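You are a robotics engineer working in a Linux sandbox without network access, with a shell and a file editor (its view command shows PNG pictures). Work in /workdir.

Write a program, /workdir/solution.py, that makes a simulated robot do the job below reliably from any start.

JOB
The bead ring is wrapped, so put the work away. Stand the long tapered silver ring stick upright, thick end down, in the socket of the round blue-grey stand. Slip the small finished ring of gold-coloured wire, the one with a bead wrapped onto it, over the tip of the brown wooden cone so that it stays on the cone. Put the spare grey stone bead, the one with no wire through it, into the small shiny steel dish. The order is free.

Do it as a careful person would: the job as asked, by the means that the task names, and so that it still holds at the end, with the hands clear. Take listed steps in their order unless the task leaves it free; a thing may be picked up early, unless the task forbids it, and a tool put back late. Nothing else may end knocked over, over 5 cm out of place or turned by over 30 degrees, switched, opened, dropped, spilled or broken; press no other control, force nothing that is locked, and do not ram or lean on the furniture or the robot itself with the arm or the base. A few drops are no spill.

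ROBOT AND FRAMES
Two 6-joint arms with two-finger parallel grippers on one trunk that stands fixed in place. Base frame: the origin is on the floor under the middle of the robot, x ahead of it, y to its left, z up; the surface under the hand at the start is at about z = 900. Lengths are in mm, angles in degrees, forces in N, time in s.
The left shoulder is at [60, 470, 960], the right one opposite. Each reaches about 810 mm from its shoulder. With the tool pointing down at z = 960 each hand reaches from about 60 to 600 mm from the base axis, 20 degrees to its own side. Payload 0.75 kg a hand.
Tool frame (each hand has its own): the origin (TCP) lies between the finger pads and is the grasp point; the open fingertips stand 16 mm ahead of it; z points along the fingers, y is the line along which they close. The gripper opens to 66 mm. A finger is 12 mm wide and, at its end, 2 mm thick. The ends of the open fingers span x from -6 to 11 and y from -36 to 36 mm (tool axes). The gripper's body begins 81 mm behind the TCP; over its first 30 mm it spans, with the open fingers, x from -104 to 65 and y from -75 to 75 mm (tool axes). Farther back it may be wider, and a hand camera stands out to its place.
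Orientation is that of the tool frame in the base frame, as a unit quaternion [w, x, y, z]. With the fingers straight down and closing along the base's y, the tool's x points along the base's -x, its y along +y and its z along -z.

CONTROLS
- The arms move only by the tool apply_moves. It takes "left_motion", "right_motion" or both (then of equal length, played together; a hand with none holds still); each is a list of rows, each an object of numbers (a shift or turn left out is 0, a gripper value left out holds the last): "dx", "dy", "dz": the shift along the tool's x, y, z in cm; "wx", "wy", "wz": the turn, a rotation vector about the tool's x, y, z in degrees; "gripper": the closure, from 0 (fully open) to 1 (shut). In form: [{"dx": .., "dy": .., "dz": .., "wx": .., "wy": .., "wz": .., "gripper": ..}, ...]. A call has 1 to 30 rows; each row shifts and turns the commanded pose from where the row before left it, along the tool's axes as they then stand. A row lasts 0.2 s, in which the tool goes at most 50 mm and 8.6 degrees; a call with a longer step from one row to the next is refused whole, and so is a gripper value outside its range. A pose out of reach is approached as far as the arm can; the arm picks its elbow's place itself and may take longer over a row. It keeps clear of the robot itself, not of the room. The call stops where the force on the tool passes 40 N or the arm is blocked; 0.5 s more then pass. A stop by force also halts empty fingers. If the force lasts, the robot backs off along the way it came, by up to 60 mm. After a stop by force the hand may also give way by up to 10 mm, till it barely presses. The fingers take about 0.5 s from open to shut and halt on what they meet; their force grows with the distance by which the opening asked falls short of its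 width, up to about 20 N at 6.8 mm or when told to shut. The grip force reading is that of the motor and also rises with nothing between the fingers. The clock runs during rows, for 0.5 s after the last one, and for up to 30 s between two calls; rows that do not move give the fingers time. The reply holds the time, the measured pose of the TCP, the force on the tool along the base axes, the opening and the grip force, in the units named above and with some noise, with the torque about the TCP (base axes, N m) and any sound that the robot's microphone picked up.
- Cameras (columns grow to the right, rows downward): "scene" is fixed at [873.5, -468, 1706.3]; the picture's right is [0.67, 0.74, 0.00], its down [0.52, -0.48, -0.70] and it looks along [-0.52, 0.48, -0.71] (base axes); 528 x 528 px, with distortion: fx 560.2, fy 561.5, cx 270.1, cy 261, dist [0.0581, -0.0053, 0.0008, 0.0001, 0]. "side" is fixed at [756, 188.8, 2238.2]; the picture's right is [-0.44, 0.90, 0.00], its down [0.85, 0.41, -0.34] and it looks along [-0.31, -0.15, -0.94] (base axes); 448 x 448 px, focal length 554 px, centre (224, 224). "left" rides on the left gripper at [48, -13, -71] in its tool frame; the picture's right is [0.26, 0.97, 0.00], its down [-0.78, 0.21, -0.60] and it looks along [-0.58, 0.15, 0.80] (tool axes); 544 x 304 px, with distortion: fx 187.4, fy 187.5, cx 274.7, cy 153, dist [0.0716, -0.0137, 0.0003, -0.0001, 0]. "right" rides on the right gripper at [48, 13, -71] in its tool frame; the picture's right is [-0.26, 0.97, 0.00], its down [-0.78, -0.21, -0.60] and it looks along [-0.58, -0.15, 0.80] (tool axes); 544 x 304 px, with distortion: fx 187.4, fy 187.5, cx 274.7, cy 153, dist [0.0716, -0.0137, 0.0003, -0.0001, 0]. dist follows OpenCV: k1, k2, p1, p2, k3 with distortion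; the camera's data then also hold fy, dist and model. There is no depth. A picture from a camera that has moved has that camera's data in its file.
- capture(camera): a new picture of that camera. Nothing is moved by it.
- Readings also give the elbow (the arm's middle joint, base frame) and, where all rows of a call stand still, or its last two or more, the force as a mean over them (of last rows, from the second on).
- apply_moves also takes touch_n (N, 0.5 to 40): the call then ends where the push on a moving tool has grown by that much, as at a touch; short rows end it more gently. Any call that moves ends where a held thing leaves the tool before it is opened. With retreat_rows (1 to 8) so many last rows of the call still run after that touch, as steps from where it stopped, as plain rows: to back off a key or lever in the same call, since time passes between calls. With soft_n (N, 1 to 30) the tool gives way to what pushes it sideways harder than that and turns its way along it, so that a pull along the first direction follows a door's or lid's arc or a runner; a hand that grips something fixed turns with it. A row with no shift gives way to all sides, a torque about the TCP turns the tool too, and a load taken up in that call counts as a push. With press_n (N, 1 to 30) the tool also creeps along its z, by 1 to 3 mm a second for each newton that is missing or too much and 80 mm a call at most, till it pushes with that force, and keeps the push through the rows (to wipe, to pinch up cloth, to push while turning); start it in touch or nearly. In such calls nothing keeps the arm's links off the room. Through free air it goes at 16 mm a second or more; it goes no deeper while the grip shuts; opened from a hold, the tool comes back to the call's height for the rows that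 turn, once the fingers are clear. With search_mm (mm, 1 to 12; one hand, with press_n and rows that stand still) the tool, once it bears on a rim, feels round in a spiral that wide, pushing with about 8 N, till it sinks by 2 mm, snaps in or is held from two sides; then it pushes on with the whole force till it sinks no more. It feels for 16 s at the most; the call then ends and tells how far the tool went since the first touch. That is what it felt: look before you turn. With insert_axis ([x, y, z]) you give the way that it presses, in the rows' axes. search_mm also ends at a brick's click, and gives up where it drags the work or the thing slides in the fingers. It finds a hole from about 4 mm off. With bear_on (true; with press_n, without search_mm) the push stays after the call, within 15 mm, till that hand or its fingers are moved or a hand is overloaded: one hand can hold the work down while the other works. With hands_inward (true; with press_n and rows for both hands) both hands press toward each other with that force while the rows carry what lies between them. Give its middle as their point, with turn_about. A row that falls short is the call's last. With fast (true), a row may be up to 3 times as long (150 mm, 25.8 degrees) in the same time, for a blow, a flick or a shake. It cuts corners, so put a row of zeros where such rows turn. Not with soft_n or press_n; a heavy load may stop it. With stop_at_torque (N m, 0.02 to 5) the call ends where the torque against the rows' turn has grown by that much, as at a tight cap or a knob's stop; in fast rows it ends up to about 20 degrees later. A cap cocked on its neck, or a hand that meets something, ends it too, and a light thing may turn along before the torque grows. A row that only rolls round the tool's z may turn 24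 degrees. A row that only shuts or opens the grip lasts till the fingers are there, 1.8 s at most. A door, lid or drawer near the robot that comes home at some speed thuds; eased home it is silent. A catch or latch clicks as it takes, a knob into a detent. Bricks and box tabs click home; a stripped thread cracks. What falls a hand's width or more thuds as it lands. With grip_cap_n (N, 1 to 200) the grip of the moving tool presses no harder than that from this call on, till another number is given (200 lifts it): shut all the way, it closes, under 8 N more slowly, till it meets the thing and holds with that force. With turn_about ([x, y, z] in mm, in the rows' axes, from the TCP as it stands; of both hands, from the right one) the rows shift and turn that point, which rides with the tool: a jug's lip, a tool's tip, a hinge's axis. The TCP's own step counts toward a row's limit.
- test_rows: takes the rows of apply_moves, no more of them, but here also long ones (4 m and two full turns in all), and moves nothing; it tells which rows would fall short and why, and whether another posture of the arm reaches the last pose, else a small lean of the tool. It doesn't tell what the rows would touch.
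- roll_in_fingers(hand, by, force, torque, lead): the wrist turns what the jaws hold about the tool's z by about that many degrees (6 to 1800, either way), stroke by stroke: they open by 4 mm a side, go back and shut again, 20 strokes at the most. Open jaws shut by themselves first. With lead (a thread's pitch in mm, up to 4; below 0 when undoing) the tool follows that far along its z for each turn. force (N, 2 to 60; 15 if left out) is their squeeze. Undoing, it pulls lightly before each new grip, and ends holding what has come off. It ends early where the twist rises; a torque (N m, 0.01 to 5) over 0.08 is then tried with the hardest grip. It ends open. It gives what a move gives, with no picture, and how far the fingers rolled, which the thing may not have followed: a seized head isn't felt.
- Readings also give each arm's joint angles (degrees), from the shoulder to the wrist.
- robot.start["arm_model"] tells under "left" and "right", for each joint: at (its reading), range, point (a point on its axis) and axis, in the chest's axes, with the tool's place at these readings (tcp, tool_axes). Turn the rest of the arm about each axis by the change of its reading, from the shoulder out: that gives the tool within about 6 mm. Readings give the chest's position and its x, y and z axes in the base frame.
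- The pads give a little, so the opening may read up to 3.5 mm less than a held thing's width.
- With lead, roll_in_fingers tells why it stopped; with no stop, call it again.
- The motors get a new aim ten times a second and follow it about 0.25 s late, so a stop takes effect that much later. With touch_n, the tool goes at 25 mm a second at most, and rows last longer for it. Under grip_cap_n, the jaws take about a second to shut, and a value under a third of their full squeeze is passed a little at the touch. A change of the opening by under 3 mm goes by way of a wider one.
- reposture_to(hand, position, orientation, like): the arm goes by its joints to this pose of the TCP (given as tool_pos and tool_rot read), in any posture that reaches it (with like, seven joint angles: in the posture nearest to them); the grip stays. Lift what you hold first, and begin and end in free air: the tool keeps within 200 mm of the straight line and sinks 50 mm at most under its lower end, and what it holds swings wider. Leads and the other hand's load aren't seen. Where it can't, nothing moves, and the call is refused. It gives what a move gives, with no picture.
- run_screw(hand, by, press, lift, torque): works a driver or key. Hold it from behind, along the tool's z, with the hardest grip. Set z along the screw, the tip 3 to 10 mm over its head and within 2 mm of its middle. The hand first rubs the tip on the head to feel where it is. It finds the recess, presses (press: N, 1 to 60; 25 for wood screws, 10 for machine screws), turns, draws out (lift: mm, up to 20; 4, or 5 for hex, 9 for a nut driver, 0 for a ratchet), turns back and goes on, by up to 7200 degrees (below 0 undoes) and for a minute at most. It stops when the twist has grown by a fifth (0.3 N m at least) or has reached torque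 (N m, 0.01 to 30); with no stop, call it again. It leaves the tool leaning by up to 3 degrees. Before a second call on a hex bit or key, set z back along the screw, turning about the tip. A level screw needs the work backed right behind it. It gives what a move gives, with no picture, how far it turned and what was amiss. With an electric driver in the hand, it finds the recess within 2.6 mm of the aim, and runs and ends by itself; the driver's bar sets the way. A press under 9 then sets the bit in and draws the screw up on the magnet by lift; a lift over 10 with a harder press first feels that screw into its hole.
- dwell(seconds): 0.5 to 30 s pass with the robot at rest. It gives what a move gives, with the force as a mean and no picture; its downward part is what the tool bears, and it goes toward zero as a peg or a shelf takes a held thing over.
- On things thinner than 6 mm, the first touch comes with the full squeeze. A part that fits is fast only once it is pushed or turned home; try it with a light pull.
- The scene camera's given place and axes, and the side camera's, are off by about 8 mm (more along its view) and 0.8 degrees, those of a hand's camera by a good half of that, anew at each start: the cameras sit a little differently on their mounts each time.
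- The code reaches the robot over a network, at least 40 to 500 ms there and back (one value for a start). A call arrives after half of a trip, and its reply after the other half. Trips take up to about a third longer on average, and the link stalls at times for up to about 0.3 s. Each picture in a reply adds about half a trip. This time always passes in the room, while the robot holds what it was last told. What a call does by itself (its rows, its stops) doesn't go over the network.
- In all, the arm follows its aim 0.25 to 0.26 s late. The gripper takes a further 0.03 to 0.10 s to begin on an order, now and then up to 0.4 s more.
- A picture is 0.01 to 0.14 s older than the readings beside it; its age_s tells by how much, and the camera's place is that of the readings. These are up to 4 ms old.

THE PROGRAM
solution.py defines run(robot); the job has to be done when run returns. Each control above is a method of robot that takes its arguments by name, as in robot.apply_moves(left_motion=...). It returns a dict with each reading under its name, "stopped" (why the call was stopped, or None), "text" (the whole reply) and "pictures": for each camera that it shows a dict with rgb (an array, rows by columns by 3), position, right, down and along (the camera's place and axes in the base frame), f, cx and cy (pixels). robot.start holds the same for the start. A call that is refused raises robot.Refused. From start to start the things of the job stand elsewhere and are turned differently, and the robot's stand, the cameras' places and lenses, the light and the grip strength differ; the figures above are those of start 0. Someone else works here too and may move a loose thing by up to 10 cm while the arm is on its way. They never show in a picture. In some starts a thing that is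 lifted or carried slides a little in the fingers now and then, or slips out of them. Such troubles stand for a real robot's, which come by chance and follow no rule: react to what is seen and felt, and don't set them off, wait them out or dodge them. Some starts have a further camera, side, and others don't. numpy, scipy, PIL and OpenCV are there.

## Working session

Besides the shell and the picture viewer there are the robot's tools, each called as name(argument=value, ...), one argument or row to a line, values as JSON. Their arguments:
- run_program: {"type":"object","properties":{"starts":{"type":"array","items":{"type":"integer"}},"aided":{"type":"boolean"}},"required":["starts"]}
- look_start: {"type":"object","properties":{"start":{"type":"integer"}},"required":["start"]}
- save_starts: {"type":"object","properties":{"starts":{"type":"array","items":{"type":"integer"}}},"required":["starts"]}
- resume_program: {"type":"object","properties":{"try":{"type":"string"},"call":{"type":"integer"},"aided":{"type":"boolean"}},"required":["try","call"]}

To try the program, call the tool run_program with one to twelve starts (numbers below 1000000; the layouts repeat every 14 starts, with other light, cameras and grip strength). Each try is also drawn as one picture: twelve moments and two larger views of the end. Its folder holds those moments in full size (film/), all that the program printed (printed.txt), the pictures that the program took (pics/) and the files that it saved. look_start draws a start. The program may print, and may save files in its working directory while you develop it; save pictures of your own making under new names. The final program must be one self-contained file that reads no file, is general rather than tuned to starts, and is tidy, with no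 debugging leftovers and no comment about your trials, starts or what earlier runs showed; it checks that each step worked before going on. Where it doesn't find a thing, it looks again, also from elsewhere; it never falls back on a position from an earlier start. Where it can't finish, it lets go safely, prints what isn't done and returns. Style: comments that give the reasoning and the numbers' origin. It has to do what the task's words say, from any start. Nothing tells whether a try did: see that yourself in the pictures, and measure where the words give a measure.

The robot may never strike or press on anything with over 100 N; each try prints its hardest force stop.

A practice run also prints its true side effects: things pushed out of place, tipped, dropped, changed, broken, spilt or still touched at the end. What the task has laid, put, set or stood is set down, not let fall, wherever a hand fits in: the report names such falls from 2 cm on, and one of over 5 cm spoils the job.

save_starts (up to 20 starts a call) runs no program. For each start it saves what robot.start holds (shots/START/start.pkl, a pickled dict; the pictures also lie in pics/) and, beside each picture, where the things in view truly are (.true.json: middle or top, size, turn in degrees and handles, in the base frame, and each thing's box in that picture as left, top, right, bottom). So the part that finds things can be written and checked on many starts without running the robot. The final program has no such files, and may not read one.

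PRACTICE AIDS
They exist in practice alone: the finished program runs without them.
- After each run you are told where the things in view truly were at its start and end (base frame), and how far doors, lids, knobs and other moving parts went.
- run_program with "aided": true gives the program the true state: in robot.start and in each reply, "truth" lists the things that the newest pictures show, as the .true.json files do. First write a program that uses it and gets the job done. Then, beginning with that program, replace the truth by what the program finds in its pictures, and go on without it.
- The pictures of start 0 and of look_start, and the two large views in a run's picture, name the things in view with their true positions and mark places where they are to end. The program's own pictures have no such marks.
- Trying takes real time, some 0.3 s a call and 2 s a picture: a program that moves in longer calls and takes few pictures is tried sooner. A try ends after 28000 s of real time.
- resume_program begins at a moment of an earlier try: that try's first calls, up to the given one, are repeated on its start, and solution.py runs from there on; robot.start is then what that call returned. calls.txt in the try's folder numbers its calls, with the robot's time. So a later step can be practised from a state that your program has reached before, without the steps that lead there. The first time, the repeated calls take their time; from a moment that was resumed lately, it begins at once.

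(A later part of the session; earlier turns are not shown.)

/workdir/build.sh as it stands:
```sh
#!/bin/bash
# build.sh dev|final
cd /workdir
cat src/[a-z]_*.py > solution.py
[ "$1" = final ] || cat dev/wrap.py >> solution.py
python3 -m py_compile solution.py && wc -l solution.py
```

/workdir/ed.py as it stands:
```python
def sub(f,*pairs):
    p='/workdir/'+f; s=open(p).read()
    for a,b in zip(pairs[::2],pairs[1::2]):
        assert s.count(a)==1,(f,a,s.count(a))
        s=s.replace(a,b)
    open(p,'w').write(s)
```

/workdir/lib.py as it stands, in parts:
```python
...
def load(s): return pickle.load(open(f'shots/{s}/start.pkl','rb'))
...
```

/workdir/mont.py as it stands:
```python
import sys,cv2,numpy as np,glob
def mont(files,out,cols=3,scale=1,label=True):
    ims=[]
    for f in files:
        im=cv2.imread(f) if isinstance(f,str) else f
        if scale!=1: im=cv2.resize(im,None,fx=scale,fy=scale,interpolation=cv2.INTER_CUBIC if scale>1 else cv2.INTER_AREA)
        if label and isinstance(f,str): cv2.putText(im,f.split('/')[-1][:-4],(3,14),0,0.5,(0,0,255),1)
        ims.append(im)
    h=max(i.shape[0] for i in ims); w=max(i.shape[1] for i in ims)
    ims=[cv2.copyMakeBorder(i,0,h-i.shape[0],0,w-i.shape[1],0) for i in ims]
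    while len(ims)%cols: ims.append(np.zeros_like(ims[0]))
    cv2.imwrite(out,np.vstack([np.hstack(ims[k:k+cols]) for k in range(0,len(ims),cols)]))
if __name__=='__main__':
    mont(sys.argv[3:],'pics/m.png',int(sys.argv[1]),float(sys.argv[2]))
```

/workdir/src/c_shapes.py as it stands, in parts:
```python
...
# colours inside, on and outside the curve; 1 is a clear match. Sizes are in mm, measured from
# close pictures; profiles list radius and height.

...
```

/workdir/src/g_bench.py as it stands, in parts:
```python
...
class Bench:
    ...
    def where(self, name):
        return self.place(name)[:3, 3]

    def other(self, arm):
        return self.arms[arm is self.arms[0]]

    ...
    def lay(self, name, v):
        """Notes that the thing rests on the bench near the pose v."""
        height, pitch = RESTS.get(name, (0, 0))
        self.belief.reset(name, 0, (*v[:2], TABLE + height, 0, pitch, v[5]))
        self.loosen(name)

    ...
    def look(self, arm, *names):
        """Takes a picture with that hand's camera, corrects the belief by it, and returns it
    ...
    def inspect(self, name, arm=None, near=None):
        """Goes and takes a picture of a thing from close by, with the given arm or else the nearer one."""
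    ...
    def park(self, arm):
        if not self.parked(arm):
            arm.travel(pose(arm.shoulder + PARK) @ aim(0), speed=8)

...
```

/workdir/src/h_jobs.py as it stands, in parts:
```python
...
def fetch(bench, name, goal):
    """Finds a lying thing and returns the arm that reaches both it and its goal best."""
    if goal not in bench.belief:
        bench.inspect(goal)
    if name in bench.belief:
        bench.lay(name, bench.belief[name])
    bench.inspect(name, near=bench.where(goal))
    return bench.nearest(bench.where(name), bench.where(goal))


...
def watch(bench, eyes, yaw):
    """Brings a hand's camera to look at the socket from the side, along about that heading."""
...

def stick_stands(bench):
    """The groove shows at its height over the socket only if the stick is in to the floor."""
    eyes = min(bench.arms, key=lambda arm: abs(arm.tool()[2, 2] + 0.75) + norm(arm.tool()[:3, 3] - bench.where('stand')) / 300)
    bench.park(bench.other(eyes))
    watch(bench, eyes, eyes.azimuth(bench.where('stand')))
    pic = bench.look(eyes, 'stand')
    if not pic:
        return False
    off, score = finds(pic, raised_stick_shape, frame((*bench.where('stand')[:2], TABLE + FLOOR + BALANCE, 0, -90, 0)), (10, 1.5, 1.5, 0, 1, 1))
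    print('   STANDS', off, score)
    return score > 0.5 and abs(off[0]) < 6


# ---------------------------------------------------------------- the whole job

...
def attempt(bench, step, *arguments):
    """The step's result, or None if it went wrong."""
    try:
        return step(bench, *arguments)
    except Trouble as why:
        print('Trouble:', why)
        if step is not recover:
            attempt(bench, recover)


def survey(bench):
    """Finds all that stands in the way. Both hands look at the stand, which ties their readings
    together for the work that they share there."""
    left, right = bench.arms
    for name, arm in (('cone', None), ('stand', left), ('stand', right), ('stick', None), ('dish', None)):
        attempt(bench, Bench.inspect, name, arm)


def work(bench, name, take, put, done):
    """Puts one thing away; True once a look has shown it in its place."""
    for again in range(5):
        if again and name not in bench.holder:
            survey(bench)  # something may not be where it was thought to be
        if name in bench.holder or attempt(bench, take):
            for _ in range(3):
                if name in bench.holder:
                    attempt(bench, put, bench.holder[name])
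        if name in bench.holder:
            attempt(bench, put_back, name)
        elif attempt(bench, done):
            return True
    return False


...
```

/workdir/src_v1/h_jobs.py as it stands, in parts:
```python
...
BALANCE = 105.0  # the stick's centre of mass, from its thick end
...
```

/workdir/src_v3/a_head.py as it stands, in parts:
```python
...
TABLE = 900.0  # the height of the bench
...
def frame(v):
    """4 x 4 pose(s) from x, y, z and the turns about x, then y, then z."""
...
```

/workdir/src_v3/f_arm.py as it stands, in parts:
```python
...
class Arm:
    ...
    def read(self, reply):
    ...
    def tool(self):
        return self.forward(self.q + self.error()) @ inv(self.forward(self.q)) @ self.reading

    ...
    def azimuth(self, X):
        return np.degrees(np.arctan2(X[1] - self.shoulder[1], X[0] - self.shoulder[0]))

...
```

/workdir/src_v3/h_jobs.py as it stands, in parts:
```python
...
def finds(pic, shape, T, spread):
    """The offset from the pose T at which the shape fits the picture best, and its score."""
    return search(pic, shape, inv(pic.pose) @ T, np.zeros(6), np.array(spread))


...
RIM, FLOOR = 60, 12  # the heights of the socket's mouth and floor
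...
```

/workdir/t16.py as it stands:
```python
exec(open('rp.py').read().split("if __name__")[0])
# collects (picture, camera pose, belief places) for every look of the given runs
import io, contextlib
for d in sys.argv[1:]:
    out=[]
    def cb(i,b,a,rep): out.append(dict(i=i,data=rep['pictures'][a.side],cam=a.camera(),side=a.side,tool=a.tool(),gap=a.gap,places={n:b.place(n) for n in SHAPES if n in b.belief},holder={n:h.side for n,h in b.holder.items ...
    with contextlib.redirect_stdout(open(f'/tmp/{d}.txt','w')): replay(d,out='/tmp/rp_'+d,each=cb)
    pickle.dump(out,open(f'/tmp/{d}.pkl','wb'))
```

```bash
cd /workdir; python3 - <<'E'
from ed import sub
s=open('src/h_jobs.py').read()
a=s.index('def stick_stands'); b=s.index('# ---------------------------------------------------------------- the whole job')
s=s[:a]+'''def stick_stands(bench):
    """Looks from the side, first with the hand that watched: it points the more downward."""
    for eyes in sorted(bench.arms, key=lambda arm: arm.tool()[2, 2]):
        bench.park(bench.other(eyes))
        watch(bench, eyes, eyes.azimuth(bench.where('stand')))
        pic = bench.look(eyes, 'stand')
        upright = frame((*bench.where('stand')[:2], TABLE + FLOOR + BALANCE, 0, -90, 0))
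        # The stick scores over 0.7 there, an empty stand under 0.4.
        if pic and finds(pic, raised_stick_shape, upright, (10, 1.5, 1.5, 0, 1, 1))[1] > 0.5:
            return True
    return False


'''+s[b:]
open('src/h_jobs.py','w').write(s)
sub('src/h_jobs.py','''    if name in bench.belief:
        bench.lay(name, bench.belief[name])
    bench.inspect(name, near''','''    bench.inspect(name, near''',
'''        if again and name not in bench.holder:
            survey(bench)  # something may not be where it was thought to be
''','''        if again and name not in bench.holder:  # something isn't where it was thought to be
            if name in bench.belief:
                bench.lay(name, bench.belief[name])
            survey(bench)
''',
'''    except Trouble as why:''','''    except (Trouble, bench.robot.Refused) as why:''')
E
./build.sh dev
```

```text
1404 solution.py
```

run_program(
  starts=[11,14,15,16,17,18,19,20,21,22,23,24],
  aided=true,
)

```text
start 11: the program ran to its end; ended at 338 s after 111 calls; force stops 0; side effects: none; picture: runs/013_start11/film.png
truly, at the start (base frame, mm): stone bead middle [374.0, -233.0, 903.0], turned -137.0 degrees; weighing dish middle [305.0, -228.0, 915.0], turned -8.0 degrees; wrapped bead ring middle [262.0, 201.0, 904.0], turned 58.0 degrees; ring cone middle [481.0, 54.0, 939.0], turned 80.0 degrees; ring stick middle [645.0, -111.0, 910.0], turned -90.0 degrees; ring stick stand socket top [360.0, 30.0, 912.0], turned -90.0 degrees; ring stick stand middle [360.0, 30.0, 930.0], turned -90.0 degrees
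truly, at the end (base frame, mm): stone bead middle [306.0, -230.0, 907.0], turned -111.0 degrees; weighing dish middle [305.0, -228.0, 915.0], turned -8.0 degrees; wrapped bead ring middle [478.0, 56.0, 942.0], turned 135.0 degrees; ring cone middle [481.0, 54.0, 939.0], turned 80.0 degrees; ring stick middle [360.0, 30.0, 1057.0], turned -38.0 degrees; ring stick stand socket top [360.0, 30.0, 912.0], turned -90.0 degrees; steel bench block middle [630.0, 450.0, 909.0], turned -82.0 degrees; rawhide mallet middle [563.0, 641.0, 919.0], turned 86.0 degrees; measuring drawer middle [456.0, -645.0, 767.0], slid to 0.0 (shut 0.0, open 340.0)
truly, parts that move: measuring drawer slides from 0 (shut) to 340 (open) mm: 0 at the start, 0 to 0 on the way, 0 at the end; wire nippers handle turns from 20 (shut) to 0 (open) degrees: 20 at the start, 20 to 20 on the way, 20 at the end; rings drawer slides from 0 (shut) to 340 (open) mm: 0 at the start, 0 to 0 on the way, 0 at the end

start 14: the program ran to its end; ended at 373 s after 112 calls; force stops 0; side effects: none; picture: runs/013_start14/film.png
truly, at the start (base frame, mm): stone bead middle [255.0, -116.0, 903.0], turned -6.0 degrees; weighing dish middle [457.0, -153.0, 915.0], turned 130.0 degrees; wrapped bead ring middle [317.0, 301.0, 904.0], turned 0.0 degrees; ring cone middle [420.0, 323.0, 939.0], turned -112.0 degrees; ring stick middle [645.0, 39.0, 910.0], turned -90.0 degrees; ring stick stand socket top [360.0, 180.0, 912.0], turned -90.0 degrees; ring stick stand middle [360.0, 180.0, 930.0], turned -90.0 degrees
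truly, at the end (base frame, mm): stone bead middle [461.0, -152.0, 907.0], turned 41.0 degrees; weighing dish middle [457.0, -153.0, 915.0], turned 130.0 degrees; wrapped bead ring middle [417.0, 324.0, 942.0], turned 162.0 degrees; ring cone middle [420.0, 323.0, 939.0], turned -112.0 degrees; ring stick middle [360.0, 180.0, 1057.0], turned -142.0 degrees; ring stick stand socket top [360.0, 180.0, 912.0], turned -90.0 degrees; ring stick stand middle [360.0, 180.0, 930.0], turned -90.0 degrees
truly, parts that move: measuring drawer slides from 0 (shut) to 340 (open) mm: 0 at the start, 0 to 0 on the way, 0 at the end; rings drawer slides from 0 (shut) to 340 (open) mm: 0 at the start, 0 to 0 on the way, 0 at the end; chain-nose pliers handle turns from 34 (shut) to 0 (open) degrees: 34 at the start, 34 to 34 on the way, 34 at the end; wire nippers handle turns from 20 (shut) to 0 (open) degrees: 20 at the start, 20 to 20 on the way, 20 at the end

start 15: the program ran to its end; ended at 625 s after 201 calls; force stops 0; side effects: none; picture: runs/013_start15/film.png
truly, at the start (base frame, mm): stone bead middle [285.0, -406.0, 903.0], turned -43.0 degrees; weighing dish middle [469.0, -376.0, 915.0], turned -32.0 degrees; wrapped bead ring middle [369.0, 69.0, 904.0], turned -59.0 degrees; ring cone middle [436.0, 23.0, 939.0], turned -107.0 degrees; ring stick middle [645.0, -211.0, 910.0], turned -90.0 degrees; ring stick stand socket top [360.0, -70.0, 912.0], turned -90.0 degrees; ring stick stand middle [360.0, -70.0, 930.0], turned -90.0 degrees; rawhide mallet middle [563.0, 541.0, 919.0], turned 86.0 degrees; steel bench block middle [630.0, 350.0, 909.0], turned -82.0 degrees
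truly, at the end (base frame, mm): stone bead middle [471.0, -376.0, 907.0], turned 13.0 degrees; weighing dish middle [469.0, -376.0, 915.0], turned -32.0 degrees; wrapped bead ring middle [509.0, 38.0, 942.0], turned -52.0 degrees; ring cone middle [507.0, 40.0, 939.0], turned -107.0 degrees; ring stick middle [360.0, -70.0, 1057.0], turned -45.0 degrees; ring stick stand socket top [360.0, -70.0, 912.0], turned -90.0 degrees; rawhide mallet middle [563.0, 541.0, 919.0], turned 86.0 degrees; steel bench block middle [630.0, 350.0, 909.0], turned -82.0 degrees
truly, parts that move: measuring drawer slides from 0 (shut) to 340 (open) mm: 0 at the start, 0 to 0 on the way, 0 at the end; chain-nose pliers handle turns from 34 (shut) to 0 (open) degrees: 34 at the start, 34 to 34 on the way, 34 at the end; wire nippers handle turns from 20 (shut) to 0 (open) degrees: 20 at the start, 20 to 20 on the way, 20 at the end; green ring box lid turns from 0 (shut) to 95 (open) degrees: -0 at the start, -0 to -0 on the way, -0 at the end; finishing drawer slides from 0 (shut) to 340 (open) mm: 0 at the start, 0 to 0 on the way, 0 at the end
Trouble: the left arm cannot get at the ring
Trouble: the right arm cannot get at the ring
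Trouble: the left arm cannot get at the ring
Trouble: the left arm cannot go straight there
Trouble: the left arm cannot get at the ring
Not done: the ring is not on the cone

start 16: the program ran to its end; ended at 386 s after 137 calls; force stops 0; side effects: none; picture: runs/013_start16/film.png
truly, at the start (base frame, mm): stone bead middle [466.0, -262.0, 903.0], turned 144.0 degrees; weighing dish middle [417.0, -363.0, 915.0], turned 9.0 degrees; wrapped bead ring middle [304.0, 69.0, 904.0], turned 20.0 degrees; ring cone middle [471.0, 121.0, 939.0], turned 177.0 degrees; ring stick middle [645.0, -161.0, 910.0], turned -90.0 degrees; ring stick stand socket top [360.0, -20.0, 912.0], turned -90.0 degrees; ring stick stand middle [360.0, -20.0, 930.0], turned -90.0 degrees
truly, at the end (base frame, mm): stone bead middle [419.0, -361.0, 907.0], turned -163.0 degrees; weighing dish middle [417.0, -363.0, 915.0], turned 9.0 degrees; wrapped bead ring middle [468.0, 122.0, 943.0], turned 153.0 degrees; ring cone middle [471.0, 121.0, 939.0], turned 176.0 degrees; ring stick middle [360.0, -20.0, 1057.0], turned -41.0 degrees; ring stick stand socket top [360.0, -20.0, 912.0], turned -90.0 degrees; steel bench block middle [630.0, 400.0, 909.0], turned -82.0 degrees
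truly, parts that move: wire nippers handle turns from 20 (shut) to 0 (open) degrees: 20 at the start, 20 to 20 on the way, 20 at the end; rings drawer slides from 0 (shut) to 340 (open) mm: 0 at the start, 0 to 0 on the way, 0 at the end
Trouble: the bead is not in the fingers

start 17: the program ran to its end; ended at 835 s after 277 calls; force stops 0; side effects: none; picture: runs/013_start17/film.png
truly, at the start (base frame, mm): stone bead middle [388.0, -265.0, 903.0], turned 177.0 degrees; weighing dish middle [457.0, -388.0, 915.0], turned -176.0 degrees; wrapped bead ring middle [273.0, 142.0, 904.0], turned 138.0 degrees; ring cone middle [438.0, 170.0, 939.0], turned -166.0 degrees; ring stick middle [645.0, -211.0, 910.0], turned -90.0 degrees; ring stick stand socket top [360.0, -70.0, 912.0], turned -90.0 degrees; wire tail middle [249.0, 129.0, 903.0], turned 139.0 degrees; ring stick stand middle [360.0, -70.0, 930.0], turned -90.0 degrees
truly, at the end (base frame, mm): stone bead middle [443.0, -379.0, 907.0], turned 91.0 degrees; weighing dish middle [457.0, -388.0, 915.0], turned -176.0 degrees; wrapped bead ring middle [435.0, 172.0, 942.0], turned 140.0 degrees; ring cone middle [438.0, 170.0, 939.0], turned -166.0 degrees; ring stick middle [360.0, -70.0, 1057.0], turned -44.0 degrees; ring stick stand socket top [360.0, -70.0, 912.0], turned -90.0 degrees; rawhide mallet middle [563.0, 541.0, 919.0], turned 86.0 degrees; steel bench block middle [630.0, 350.0, 909.0], turned -82.0 degrees
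truly, parts that move: rings drawer slides from 0 (shut) to 340 (open) mm: 0 at the start, 0 to 0 on the way, 0 at the end; wire nippers handle turns from 20 (shut) to 0 (open) degrees: 20 at the start, 20 to 20 on the way, 20 at the end; chain-nose pliers handle turns from 34 (shut) to 0 (open) degrees: 34 at the start, 34 to 34 on the way, 34 at the end; green ring box lid turns from 0 (shut) to 95 (open) degrees: -0 at the start, -0 to -0 on the way, -0 at the end
   !! stopped stopped in row 14 (right hand): the held thing left the tool; the commanded pose is now the measured one
Trouble: the right arm stopped: stopped in row 14 (right hand): the held thing left the tool; the commanded pose is now the measured one
Trouble: the ring does not stay in one place

start 18: the program ran to its end; ended at 352 s after 113 calls; force stops 0; side effects: none; picture: runs/013_start18/film.png
truly, at the start (base frame, mm): stone bead middle [428.0, -210.0, 903.0], turned 122.0 degrees; weighing dish middle [300.0, -263.0, 915.0], turned -173.0 degrees; wrapped bead ring middle [369.0, 254.0, 904.0], turned -116.0 degrees; ring cone middle [438.0, 187.0, 939.0], turned 106.0 degrees; ring stick middle [645.0, -111.0, 910.0], turned -90.0 degrees; ring stick stand socket top [360.0, 30.0, 912.0], turned -90.0 degrees; ring stick stand middle [360.0, 30.0, 930.0], turned -90.0 degrees
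truly, at the end (base frame, mm): stone bead middle [301.0, -261.0, 907.0], turned -140.0 degrees; weighing dish middle [300.0, -263.0, 915.0], turned -173.0 degrees; wrapped bead ring middle [397.0, 155.0, 942.0], turned 139.0 degrees; ring cone middle [399.0, 153.0, 939.0], turned 111.0 degrees; ring stick middle [360.0, 30.0, 1057.0], turned -38.0 degrees; ring stick stand socket top [360.0, 30.0, 912.0], turned -90.0 degrees; wire tail middle [373.0, 142.0, 938.0], turned 138.0 degrees; steel bench block middle [630.0, 450.0, 909.0], turned -82.0 degrees; rawhide mallet middle [563.0, 641.0, 919.0], turned 86.0 degrees; measuring drawer middle [456.0, -645.0, 767.0], slid to 0.0 (shut 0.0, open 340.0)
truly, parts that move: measuring drawer slides from 0 (shut) to 340 (open) mm: 0 at the start, 0 to 0 on the way, 0 at the end; rings drawer slides from 0 (shut) to 340 (open) mm: 0 at the start, 0 to 0 on the way, 0 at the end; wire nippers handle turns from 20 (shut) to 0 (open) degrees: 20 at the start, 20 to 20 on the way, 20 at the end

start 19: the program ran to its end; ended at 371 s after 115 calls; force stops 0; side effects: none; picture: runs/013_start19/film.png
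truly, at the start (base frame, mm): stone bead middle [304.0, -139.0, 903.0], turned -79.0 degrees; weighing dish middle [347.0, -366.0, 915.0], turned 91.0 degrees; wrapped bead ring middle [301.0, 119.0, 904.0], turned 74.0 degrees; ring cone middle [424.0, 191.0, 939.0], turned 7.0 degrees; ring stick middle [645.0, -161.0, 910.0], turned -90.0 degrees; ring stick stand socket top [360.0, -20.0, 912.0], turned -90.0 degrees; ring stick stand middle [360.0, -20.0, 930.0], turned -90.0 degrees; wire tail middle [279.0, 135.0, 903.0], turned 75.0 degrees
truly, at the end (base frame, mm): stone bead middle [348.0, -365.0, 907.0], turned 20.0 degrees; weighing dish middle [347.0, -366.0, 915.0], turned 91.0 degrees; wrapped bead ring middle [398.0, 137.0, 944.0], turned 133.0 degrees; ring cone middle [401.0, 134.0, 939.0], turned 8.0 degrees; ring stick middle [360.0, -20.0, 1057.0], turned -40.0 degrees; ring stick stand socket top [360.0, -20.0, 912.0], turned -90.0 degrees; rawhide mallet middle [563.0, 591.0, 919.0], turned 86.0 degrees; steel bench block middle [630.0, 400.0, 909.0], turned -82.0 degrees; wire tail middle [374.0, 126.0, 938.0], turned 131.0 degrees
truly, parts that move: rings drawer slides from 0 (shut) to 340 (open) mm: 0 at the start, 0 to 0 on the way, 0 at the end

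start 20: the program ran to its end; ended at 345 s after 114 calls; force stops 0; side effects: none; picture: runs/013_start20/film.png
truly, at the start (base frame, mm): stone bead middle [382.0, -163.0, 903.0], turned 133.0 degrees; weighing dish middle [473.0, -393.0, 915.0], turned -168.0 degrees; wrapped bead ring middle [386.0, 133.0, 904.0], turned -111.0 degrees; ring cone middle [481.0, -12.0, 939.0], turned -1.0 degrees; ring stick middle [645.0, -161.0, 910.0], turned -90.0 degrees; ring stick stand socket top [360.0, -20.0, 912.0], turned -90.0 degrees; ring stick stand middle [360.0, -20.0, 930.0], turned -90.0 degrees
truly, at the end (base frame, mm): stone bead middle [474.0, -393.0, 907.0], turned -171.0 degrees; weighing dish middle [473.0, -393.0, 915.0], turned -168.0 degrees; wrapped bead ring middle [481.0, -12.0, 942.0], turned 132.0 degrees; ring cone middle [483.0, -14.0, 939.0], turned -1.0 degrees; ring stick middle [360.0, -20.0, 1057.0], turned -41.0 degrees; ring stick stand socket top [360.0, -20.0, 912.0], turned -90.0 degrees
truly, parts that move: rings drawer slides from 0 (shut) to 340 (open) mm: 0 at the start, 0 to 0 on the way, 0 at the end; chain-nose pliers handle turns from 34 (shut) to 0 (open) degrees: 34 at the start, 34 to 34 on the way, 34 at the end; wire nippers handle turns from 20 (shut) to 0 (open) degrees: 20 at the start, 20 to 20 on the way, 20 at the end

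start 21: the program ran to its end; ended at 339 s after 107 calls; force stops 0; side effects: none; picture: runs/013_start21/film.png
truly, at the start (base frame, mm): weighing dish middle [315.0, -342.0, 915.0], turned 16.0 degrees; wrapped bead ring middle [315.0, 105.0, 904.0], turned -99.0 degrees; ring cone middle [437.0, 197.0, 939.0], turned 20.0 degrees; ring stick middle [645.0, -161.0, 910.0], turned -90.0 degrees; ring stick stand socket top [360.0, -20.0, 912.0], turned -90.0 degrees; wire tail middle [339.0, 92.0, 903.0], turned -97.0 degrees; ring stick stand middle [360.0, -20.0, 930.0], turned -90.0 degrees
truly, at the end (base frame, mm): stone bead middle [316.0, -343.0, 907.0], turned -165.0 degrees; weighing dish middle [315.0, -342.0, 915.0], turned 15.0 degrees; wrapped bead ring middle [434.0, 199.0, 943.0], turned 144.0 degrees; ring cone middle [437.0, 197.0, 939.0], turned 20.0 degrees; ring stick middle [359.0, -20.0, 1057.0], turned -41.0 degrees; ring stick stand socket top [360.0, -20.0, 912.0], turned -90.0 degrees; steel bench block middle [630.0, 400.0, 909.0], turned -82.0 degrees
truly, parts that move: rings drawer slides from 0 (shut) to 340 (open) mm: 0 at the start, 0 to 0 on the way, 0 at the end; wire nippers handle turns from 20 (shut) to 0 (open) degrees: 20 at the start, 20 to 20 on the way, 20 at the end; chain-nose pliers handle turns from 34 (shut) to 0 (open) degrees: 34 at the start, 34 to 34 on the way, 34 at the end

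start 22: the simulator could not run this start; take another

start 23: the program ran to its end; ended at 617 s after 216 calls; force stops 0; side effects: none; picture: runs/013_start23/film.png
truly, at the start (base frame, mm): stone bead middle [438.0, -281.0, 903.0], turned 134.0 degrees; weighing dish middle [309.0, -332.0, 915.0], turned 85.0 degrees; wrapped bead ring middle [339.0, 165.0, 904.0], turned 166.0 degrees; ring cone middle [467.0, 85.0, 939.0], turned 80.0 degrees; ring stick middle [645.0, -161.0, 910.0], turned -90.0 degrees; ring stick stand socket top [360.0, -20.0, 912.0], turned -90.0 degrees; ring stick stand middle [360.0, -20.0, 930.0], turned -90.0 degrees
truly, at the end (base frame, mm): stone bead middle [309.0, -332.0, 907.0], turned -152.0 degrees; weighing dish middle [309.0, -332.0, 915.0], turned 85.0 degrees; wrapped bead ring middle [465.0, 87.0, 942.0], turned 129.0 degrees; ring cone middle [467.0, 85.0, 939.0], turned 80.0 degrees; ring stick middle [360.0, -20.0, 1057.0], turned -42.0 degrees; ring stick stand socket top [360.0, -20.0, 912.0], turned -90.0 degrees; steel bench block middle [630.0, 400.0, 909.0], turned -82.0 degrees
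truly, parts that move: wire nippers handle turns from 20 (shut) to 0 (open) degrees: 20 at the start, 20 to 20 on the way, 20 at the end
Trouble: the stick does not reach the floor of the socket
Trouble: the stick does not reach the floor of the socket
Trouble: the stick has not gone into the socket

start 24: the program ran to its end; ended at 345 s after 110 calls; force stops 0; side effects: none; picture: runs/013_start24/film.png
truly, at the start (base frame, mm): stone bead middle [360.0, -69.0, 903.0], turned -169.0 degrees; weighing dish middle [460.0, -332.0, 915.0], turned -102.0 degrees; wrapped bead ring middle [245.0, 267.0, 904.0], turned 84.0 degrees; ring cone middle [465.0, 120.0, 939.0], turned -98.0 degrees; ring stick middle [645.0, -61.0, 910.0], turned -90.0 degrees; ring stick stand socket top [360.0, 80.0, 912.0], turned -90.0 degrees; ring stick stand middle [360.0, 80.0, 930.0], turned -90.0 degrees
truly, at the end (base frame, mm): weighing dish middle [460.0, -332.0, 915.0], turned -102.0 degrees; wrapped bead ring middle [463.0, 123.0, 942.0], turned 139.0 degrees; ring cone middle [465.0, 121.0, 939.0], turned -98.0 degrees; ring stick middle [360.0, 80.0, 1057.0], turned -36.0 degrees; ring stick stand socket top [360.0, 80.0, 912.0], turned -90.0 degrees; steel bench block middle [630.0, 500.0, 909.0], turned -82.0 degrees; measuring drawer middle [456.0, -595.0, 767.0], slid to 0.0 (shut 0.0, open 340.0)
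truly, parts that move: measuring drawer slides from 0 (shut) to 340 (open) mm: 0 at the start, 0 to 0 on the way, 0 at the end; wire nippers handle turns from 20 (shut) to 0 (open) degrees: 20 at the start, 20 to 20 on the way, 20 at the end; chain-nose pliers handle turns from 34 (shut) to 0 (open) degrees: 34 at the start, 34 to 34 on the way, 34 at the end
```

```bash
cd /workdir; cat > dv.sh <<'E'
#!/bin/bash
# compact view of dev.txt
sed -E 's/ res=\[[^]]*\] sag=\[[^]]*\]//; s/ +/ /g; s/(stand|dish|cone):-?0\.[0-3][0-9] ?//g' runs/$1/dev.txt | cut -c1-200
E
chmod +x dv.sh; ./dv.sh 013_start15 | awk 'NR>28 && NR<150' | grep -v "park" | cut -c1-150
```

```text
 25 r t=104 line<put_bead to=[ 477. -373. 924.] err=[ 1.5 -0.5 -1. ] f=[-2. -0. -1.] gap=10.6
 LOOK 26 r ('dish',) ok 0.4s dish:0.57 [m2 d0.7 n44 r0.33]
 27 r GRIP (24.6,) gap=24.8 gf=0.0 tip=[ 474. -373. 907.3]
 28 r t=109 line<let_go to=[ 477. -373. 969.] err=[ 0.1 0.1 -3.6] f=[-4. -1. -4.] gap=24.8
 29 r t=112 travel<inspect to=[ 458. -377. 1030.] err=[ 0.8 -0.4 -1.5] f=[ 0. 0. -3.] gap=66.0
 LOOK 30 r ('dish',) ok 0.5s dish:0.85 [m0 d0.5 n72 r0.22]
 FINDS [2.02 0.32 0. 0. 0. 5.42] 0.76
 32 l t=124 travel<inspect to=[ 372. 75. 1030.] err=[ 1.5 0.1 -4.7] f=[-8. 11. -6.] gap=66.1
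 LOOK 33 l ('ring',) ok 2.8s cone:0.87 [m0 d1.8 n81 r0.28] ring*:0.85 [m0 d0.2 n51 r0.53]
 34 l t=130 travel<approach to=[372. 69. 952.] err=[ 0. -0.5 -1.6] f=[ 8. -10. 4.] gap=36.1
 LOOK 35 l ('ring',) ok 2.1s ring:0.80 [m1 d0.8 n50 r0.68]
 36 l t=135 line<grasp to=[372. 68. 930.] err=[ 0.5 0.4 -2.4] f=[-0. -1. 0.] gap=36.1
 37 l t=138 line<grasp to=[372. 68. 912.] err=[ 1.5 -0.3 3.1] f=[-5. 6. -3.] gap=36.0
 38 l t=140 grasp<take_ring to=[373. 68. 916.] err=[ 0.5 0.7 -0. ] f=[-2. 2. -0.] gap=35.8
 LOOK 39 l ('ring',) ok 2.6s ring:0.56 [m0 d0.9 n40 r0.48]
 40 l GRIP (0, 10) gap=19.8 gf=10.5 tip=[372.6 71.6 900.2]
 41 l t=148 line<lift to=[374. 69. 942.] err=[ 0.5 0.8 -5.4] f=[-1. 2. -4.] gap=19.8
 LOOK 42 l ('ring',) ok 2.9s ring:0.73 [m2 d1.7 n40 r0.58]
 43 l t=155 travel<approach to=[ 509. 41. 1015.] err=[-0.5 -1.5 6.6] f=[-10. 10. -6.] gap=19.8
 LOOK 44 l ('cone',) ok 1.1s cone:0.91 [m1 d2.2 n53 r0.23] ring:0.79 [m1 d0.2 n46 r0.53]
 45 l t=159 line<put_ring to=[ 509. 41. 1000.] err=[ 1. -0.3 -2. ] f=[ 14. -15. 6.] gap=19.8
 LOOK 46 l ('cone',) ok 1.3s cone:0.84 [m0 d0.6 n62 r0.25] ring:0.84 [m0 d0.1 n41 r0.44]
 47 l t=164 line<put_ring to=[509. 40. 966.] err=[ 0.2 1.1 -3.5] f=[-2. 2. -4.] gap=19.8
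 LOOK 48 l ('cone',) ok 1.1s cone:0.79 [m2 d1.9 n77 r0.31] ring:0.63 [m3 d0.8 n19 r0.61]
 49 l GRIP (35.8,) gap=36.0 gf=0.1 tip=[512.1 37.7 946.8]
 50 l t=170 line<let_go to=[ 509. 41. 1008.] err=[-0.7 0.5 0.9] f=[ 6. -5. 4.] gap=36.0
 51 l t=173 travel<inspect to=[ 476. 72. 1031.] err=[ 0.3 -1. -2.7] f=[ 1. -0. -2.] gap=66.0
 LOOK 52 l ('cone',) ok 0.7s cone:0.82 [m0 d1.1 n68 r0.29]
 FINDS [ 0.73 -0.57 3.55 0. 0. -56.77] 0.12
 53 l t=177 travel<inspect to=[ 476. 72. 1031.] err=[ 0.5 -0.3 -2.2] f=[-0. -1. -3.] gap=66.0
 LOOK 54 l ('cone',) ok 0.5s cone:0.81 [m0 d0.2 n68 r0.34]
 55 l t=181 travel<inspect to=[ 339. -28. 1031.] err=[-0.7 -0.9 -4.2] f=[ 6. -12. 2.] gap=66.0
 LOOK 56 l ('stand',) ok 1.2s stand:0.91 [m0 d0.5 n95 r0.21] cone:0.89 [m2 d2.4 n82 r0.29]
 58 r t=194 travel<inspect to=[ 355. -84. 1030.] err=[-2.4 2.2 -0.4] f=[-5. -6. -6.] gap=66.0
 LOOK 59 r ('stand',) ok 0.8s stand:0.67 [m1 d3.0 n74 r0.35] cone:0.88 [m3 d3.0 n86 r0.28]
 60 r t=199 travel<inspect to=[ 523. -219. 1029.] err=[-0.8 1.8 -1.2] f=[-1. -0. 0.] gap=66.0
 LOOK 61 r ('stick',) ok 1.0s lying_stick:0.83 [m1 d2.9 n70 r0.66]
 62 r t=204 travel<inspect to=[ 457. -378. 1029.] err=[ 1. 0.6 -1.9] f=[12. 4. 5.] gap=66.0
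 LOOK 63 r ('dish',) ok 0.5s dish:0.85 [m0 d1.2 n72 r0.22]
 65 l t=214 travel<inspect to=[ 475. 72. 1031.] err=[-0.5 0.4 0.4] f=[-8. 7. -5.] gap=66.0
 LOOK 66 l ('ring',) ok 1.3s cone:0.84 [m0 d1.4 n70 r0.33] ring:0.45 [m2 d37.8 n32 r0.48]
Trouble: the left arm cannot get at the ring
 67 l t=218 line<recover to=[ 462. 84. 1079.] err=[ 0.4 0.3 -7.7] f=[ -9. 9. -12.] gap=35.4
 68 l t=221 travel<inspect to=[ 476. 73. 1031.] err=[-1.1 0. 4.8] f=[ 7. -6. 4.] gap=65.6
 LOOK 69 l ('cone',) ok 0.5s cone:0.83 [m0 d0.5 n69 r0.33]
 FINDS [ 0.93 -0.43 4.28 0. 0. -57.51] 0.1
 70 l t=225 travel<inspect to=[ 477. 73. 1031.] err=[0.4 1.7 2.2] f=[-18. 17. -11.] gap=65.6
 LOOK 71 l ('cone',) ok 0.6s cone:0.82 [m0 d0.2 n70 r0.41]
 72 l t=229 travel<inspect to=[ 340. -27. 1031.] err=[ 2.1 -0.2 -8.5] f=[-7. 11. -9.] gap=65.6
 LOOK 73 l ('stand',) ok 1.3s stand:0.90 [m0 d0.4 n95 r0.20] cone:0.90 [m1 d1.6 n83 r0.29]
 75 r t=242 travel<inspect to=[ 356. -83. 1030.] err=[-2.7 2.5 -2. ] f=[ 9. 13. 7.] gap=66.0
 LOOK 76 r ('stand',) ok 1.0s stand:0.67 [m0 d1.4 n74 r0.32] cone:0.89 [m1 d1.5 n87 r0.29]
 77 r t=247 travel<inspect to=[ 522. -220. 1030.] err=[-0.2 2.6 0.8] f=[-2. -2. -0.] gap=66.0
 LOOK 78 r ('stick',) ok 1.3s lying_stick:0.85 [m1 d2.2 n76 r0.72]
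 79 r t=253 travel<inspect to=[ 457. -378. 1029.] err=[-0.4 0. -2.3] f=[-8. -3. -8.] gap=66.0
 LOOK 80 r ('dish',) ok 0.4s dish:0.84 [m0 d1.2 n72 r0.21]
 82 l t=263 travel<inspect to=[ 493. 57. 1031.] err=[ 0.2 -1.6 0.3] f=[-10. 10. -7.] gap=65.6
 LOOK 83 l ('ring',) ok 1.2s cone:0.77 [m0 d1.2 n67 r0.35] ring:0.48 [m2 d20.7 n33 r0.64]
Trouble: the right arm cannot get at the ring
 85 l t=275 travel<inspect to=[ 476. 74. 1031.] err=[ 0.4 -0.1 -2.5] f=[-10. 9. -6.] gap=65.6
 LOOK 86 l ('cone',) ok 0.5s cone:0.78 [m0 d0.9 n70 r0.40]
 FINDS [ 0.31 1.13 5.88 0. 0. -62.69] 0.12
 87 l t=278 travel<inspect to=[ 476. 74. 1031.] err=[-0.4 -1.8 -5.7] f=[ 18. -16. 9.] gap=65.6
 LOOK 88 l ('cone',) ok 0.6s cone:0.83 [m0 d0.3 n70 r0.35]
 89 l t=283 travel<inspect to=[ 340. -27. 1031.] err=[-1.3 1.1 -6.1] f=[ -7. 14. -11.] gap=65.6
 LOOK 90 l ('stand',) ok 1.1s stand:0.91 [m0 d0.5 n95 r0.18] cone:0.89 [m0 d1.1 n82 r0.28]
 92 r t=295 travel<inspect to=[ 356. -83. 1030.] err=[-2.6 3.5 -1.7] f=[1. 2. 2.] gap=66.0
 LOOK 93 r ('stand',) ok 1.2s stand:0.67 [m0 d1.1 n75 r0.30] cone:0.90 [m1 d1.4 n87 r0.31]
 94 r t=301 travel<inspect to=[ 522. -220. 1030.] err=[-0.1 2.5 -2.9] f=[17. 9. 8.] gap=66.0
 LOOK 95 r ('stick',) ok 1.0s lying_stick:0.84 [m0 d1.7 n71 r0.76]
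 96 r t=306 travel<inspect to=[ 457. -378. 1029.] err=[ 0.8 1. -0.4] f=[ 6. 2. -0.] gap=66.0
 LOOK 97 r ('dish',) ok 0.4s dish:0.84 [m0 d1.1 n72 r0.22]
 98 r t=312 travel<inspect to=[ 512. -54. 1032.] err=[-0.5 -0.8 2.7] f=[-7. -6. -4.] gap=66.0
 LOOK 99 r ('ring',) MISS 1.4s cone:0.62 [m1 d1.9 n56 r0.37] ring:-0.14 ring*:0.45
103 r t=327 travel<inspect to=[ 450. -56. 1031.] err=[-2.2 3.2 -0. ] f=[-3. -3. -2.] gap=66.0
 LOOK 104 r ('ring',) MISS 1.5s cone:0.86 [m0 d1.2 n85 r0.23] ring:-0.04
106 l t=340 travel<inspect to=[ 675. 153. 1029.] err=[ 0.4 -0.4 -2.8] f=[-11. 6. -4.] gap=65.6
 LOOK 107 l ('ring',) MISS 0.8s ring:0.00 ring*:0.53 ring*:0.44
109 r t=350 travel<inspect to=[ 317. -582. 1030.] err=[ 0.9 1.5 -2.1] f=[ 4. -3. 4.] gap=66.0
 LOOK 110 r ('ring',) MISS 0.4s ring:0.00
111 r t=356 travel<inspect to=[ 500. -115. 1031.] err=[-1.4 1.5 1.2] f=[-6. -6. -5.] gap=66.0
 LOOK 112 r ('ring',) MISS 1.3s ring:0.37
114 l t=368 travel<inspect to=[ 500. 115. 1031.] err=[-0.6 -0.4 -6.1] f=[-10. 8. -6.] gap=65.6
 LOOK 115 l ('ring',) MISS 1.3s cone:0.72 [m0 d1.1 n64 r0.36] ring:0.31
117 r t=379 travel<inspect to=[ 410. -86. 1030.] err=[-2. 2.7 -4.7] f=[12. 13. 9.] gap=66.0
 LOOK 118 r ('ring',) MISS 2.2s stand:0.78 [m0 d0.7 n44 r0.17] cone:0.88 [m0 d0.7 n83 r0.26] ring:-0.06
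120 l t=392 travel<inspect to=[ 410. 86. 1030.] err=[ 1.4 -0.5 -5. ] f=[-5. 5. -4.] gap=65.6
 LOOK 121 l ('ring',) ok 2.8s cone:0.89 [m0 d0.7 n75 r0.31] ring:0.36 ring*:0.58 ring*:0.43 [m0 d3.2 n33 r0.54]
Trouble: the left arm cannot get at the ring
Trouble: the left arm cannot go straight there
122 l t=398 travel<inspect to=[ 477. 74. 1031.] err=[-1.1 -2.1 -2.8] f=[-11. 11. -8.] gap=65.6
 LOOK 123 l ('cone',) ok 0.6s cone:0.82 [m0 d0.4 n70 r0.37]
 FINDS [ 0.44 0.58 4.94 0. 0. -60.4 ] 0.13
124 l t=402 travel<inspect to=[ 477. 74. 1031.] err=[-0.3 -0.7 3.1] f=[-10. 10. -3.] gap=65.6
 LOOK 125 l ('cone',) ok 0.3s cone:0.80 [m0 d0.3 n69 r0.34]
126 l t=406 travel<inspect to=[ 341. -27. 1031.] err=[ -0. 0.6 -10.3] f=[-6. 10. -7.] gap=65.6
 LOOK 127 l ('stand',) ok 1.0s stand:0.91 [m0 d0.4 n95 r0.21] cone:0.90 [m0 d0.7 n83 r0.27]
129 r t=418 travel<inspect to=[ 357. -83. 1030.] err=[-2.4 2.1 -1.8] f=[-5. -7. -4.] gap=66.0
 LOOK 130 r ('stand',) ok 1.0s stand:0.68 [m0 d0.5 n73 r0.26] cone:0.88 [m0 d1.2 n87 r0.32]
131 r t=424 travel<inspect to=[ 522. -221. 1030.] err=[ 0.4 4. -0.3] f=[6. 3. 2.] gap=66.0
 LOOK 132 r ('stick',) ok 1.0s lying_stick:0.84 [m0 d1.6 n70 r0.73]
133 r t=429 travel<inspect to=[ 458. -379. 1029.] err=[ 0.3 -1. -1.4] f=[ 0. -0. -4.] gap=66.0
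 LOOK 134 r ('dish',) ok 0.4s dish:0.84 [m0 d0.9 n72 r0.24]
136 l t=439 travel<inspect to=[ 500. 60. 1031.] err=[ 1.2 -0.7 -2.3] f=[-0. -1. -0.] gap=65.6
 LOOK 137 l ('ring',) MISS 1.0s cone:0.77 [m0 d0.7 n62 r0.36] ring:0.43
```

```bash
cd /workdir; ls runs/013_start15/pics | head -5; cat > cr.py <<'E'
import sys,pickle,cv2,numpy as np
from mont import mont
# cr.py run scale x0 y0 x1 y1 calls...
L=pickle.load(open(f'/workdir/runs/{sys.argv[1]}/log.pkl','rb')); sc=float(sys.argv[2]); x0,y0,x1,y1=map(int,sys.argv[3:7])
ims=[]
for i in map(int,sys.argv[7:]):
    d=list(L[i][2]['pictures'].values())[0]
    im=cv2.resize(np.ascontiguousarray(d['rgb'][y0:y1,x0:x1,::-1]),None,fx=sc,fy=sc,interpolation=cv2.INTER_CUBIC); cv2.putText(im,str(i),(3,14),0,0.5,(0,0,255),1); ims.append(im)
mont(ims,'pics/m.png',max(1,int(1500//ims[0].shape[1])))
E
python3 cr.py 013_start15 3 190 30 350 200 46 48 52 56 59 121
```

```text
000_left.json
000_left.png
000_right.json
000_right.png
000_scene.json
```

View /workdir/pics/m.png

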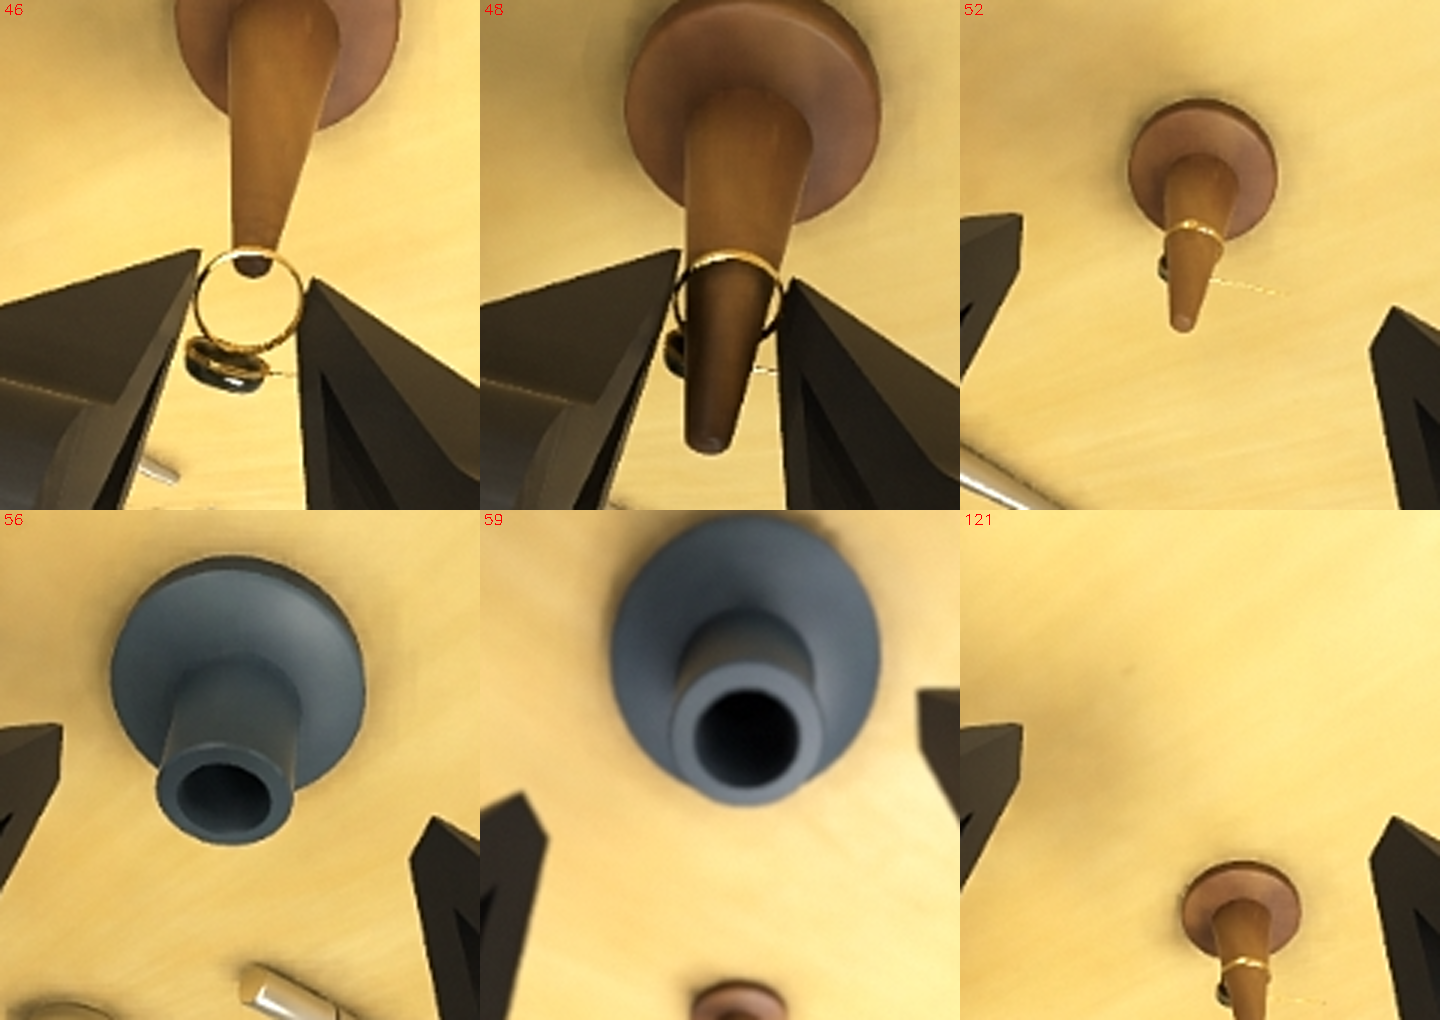

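```bash
cd /workdir; (timeout 550 python3 t16.py 013_start15 013_start16 013_start17 013_start14 013_start18 &  timeout 550 python3 t16.py 013_start19 013_start20 013_start21 013_start23 013_start24 013_start11; wait) 2>&1 | tail -5; ls /tmp/013*.pkl | wc -l
```

```text
11
```

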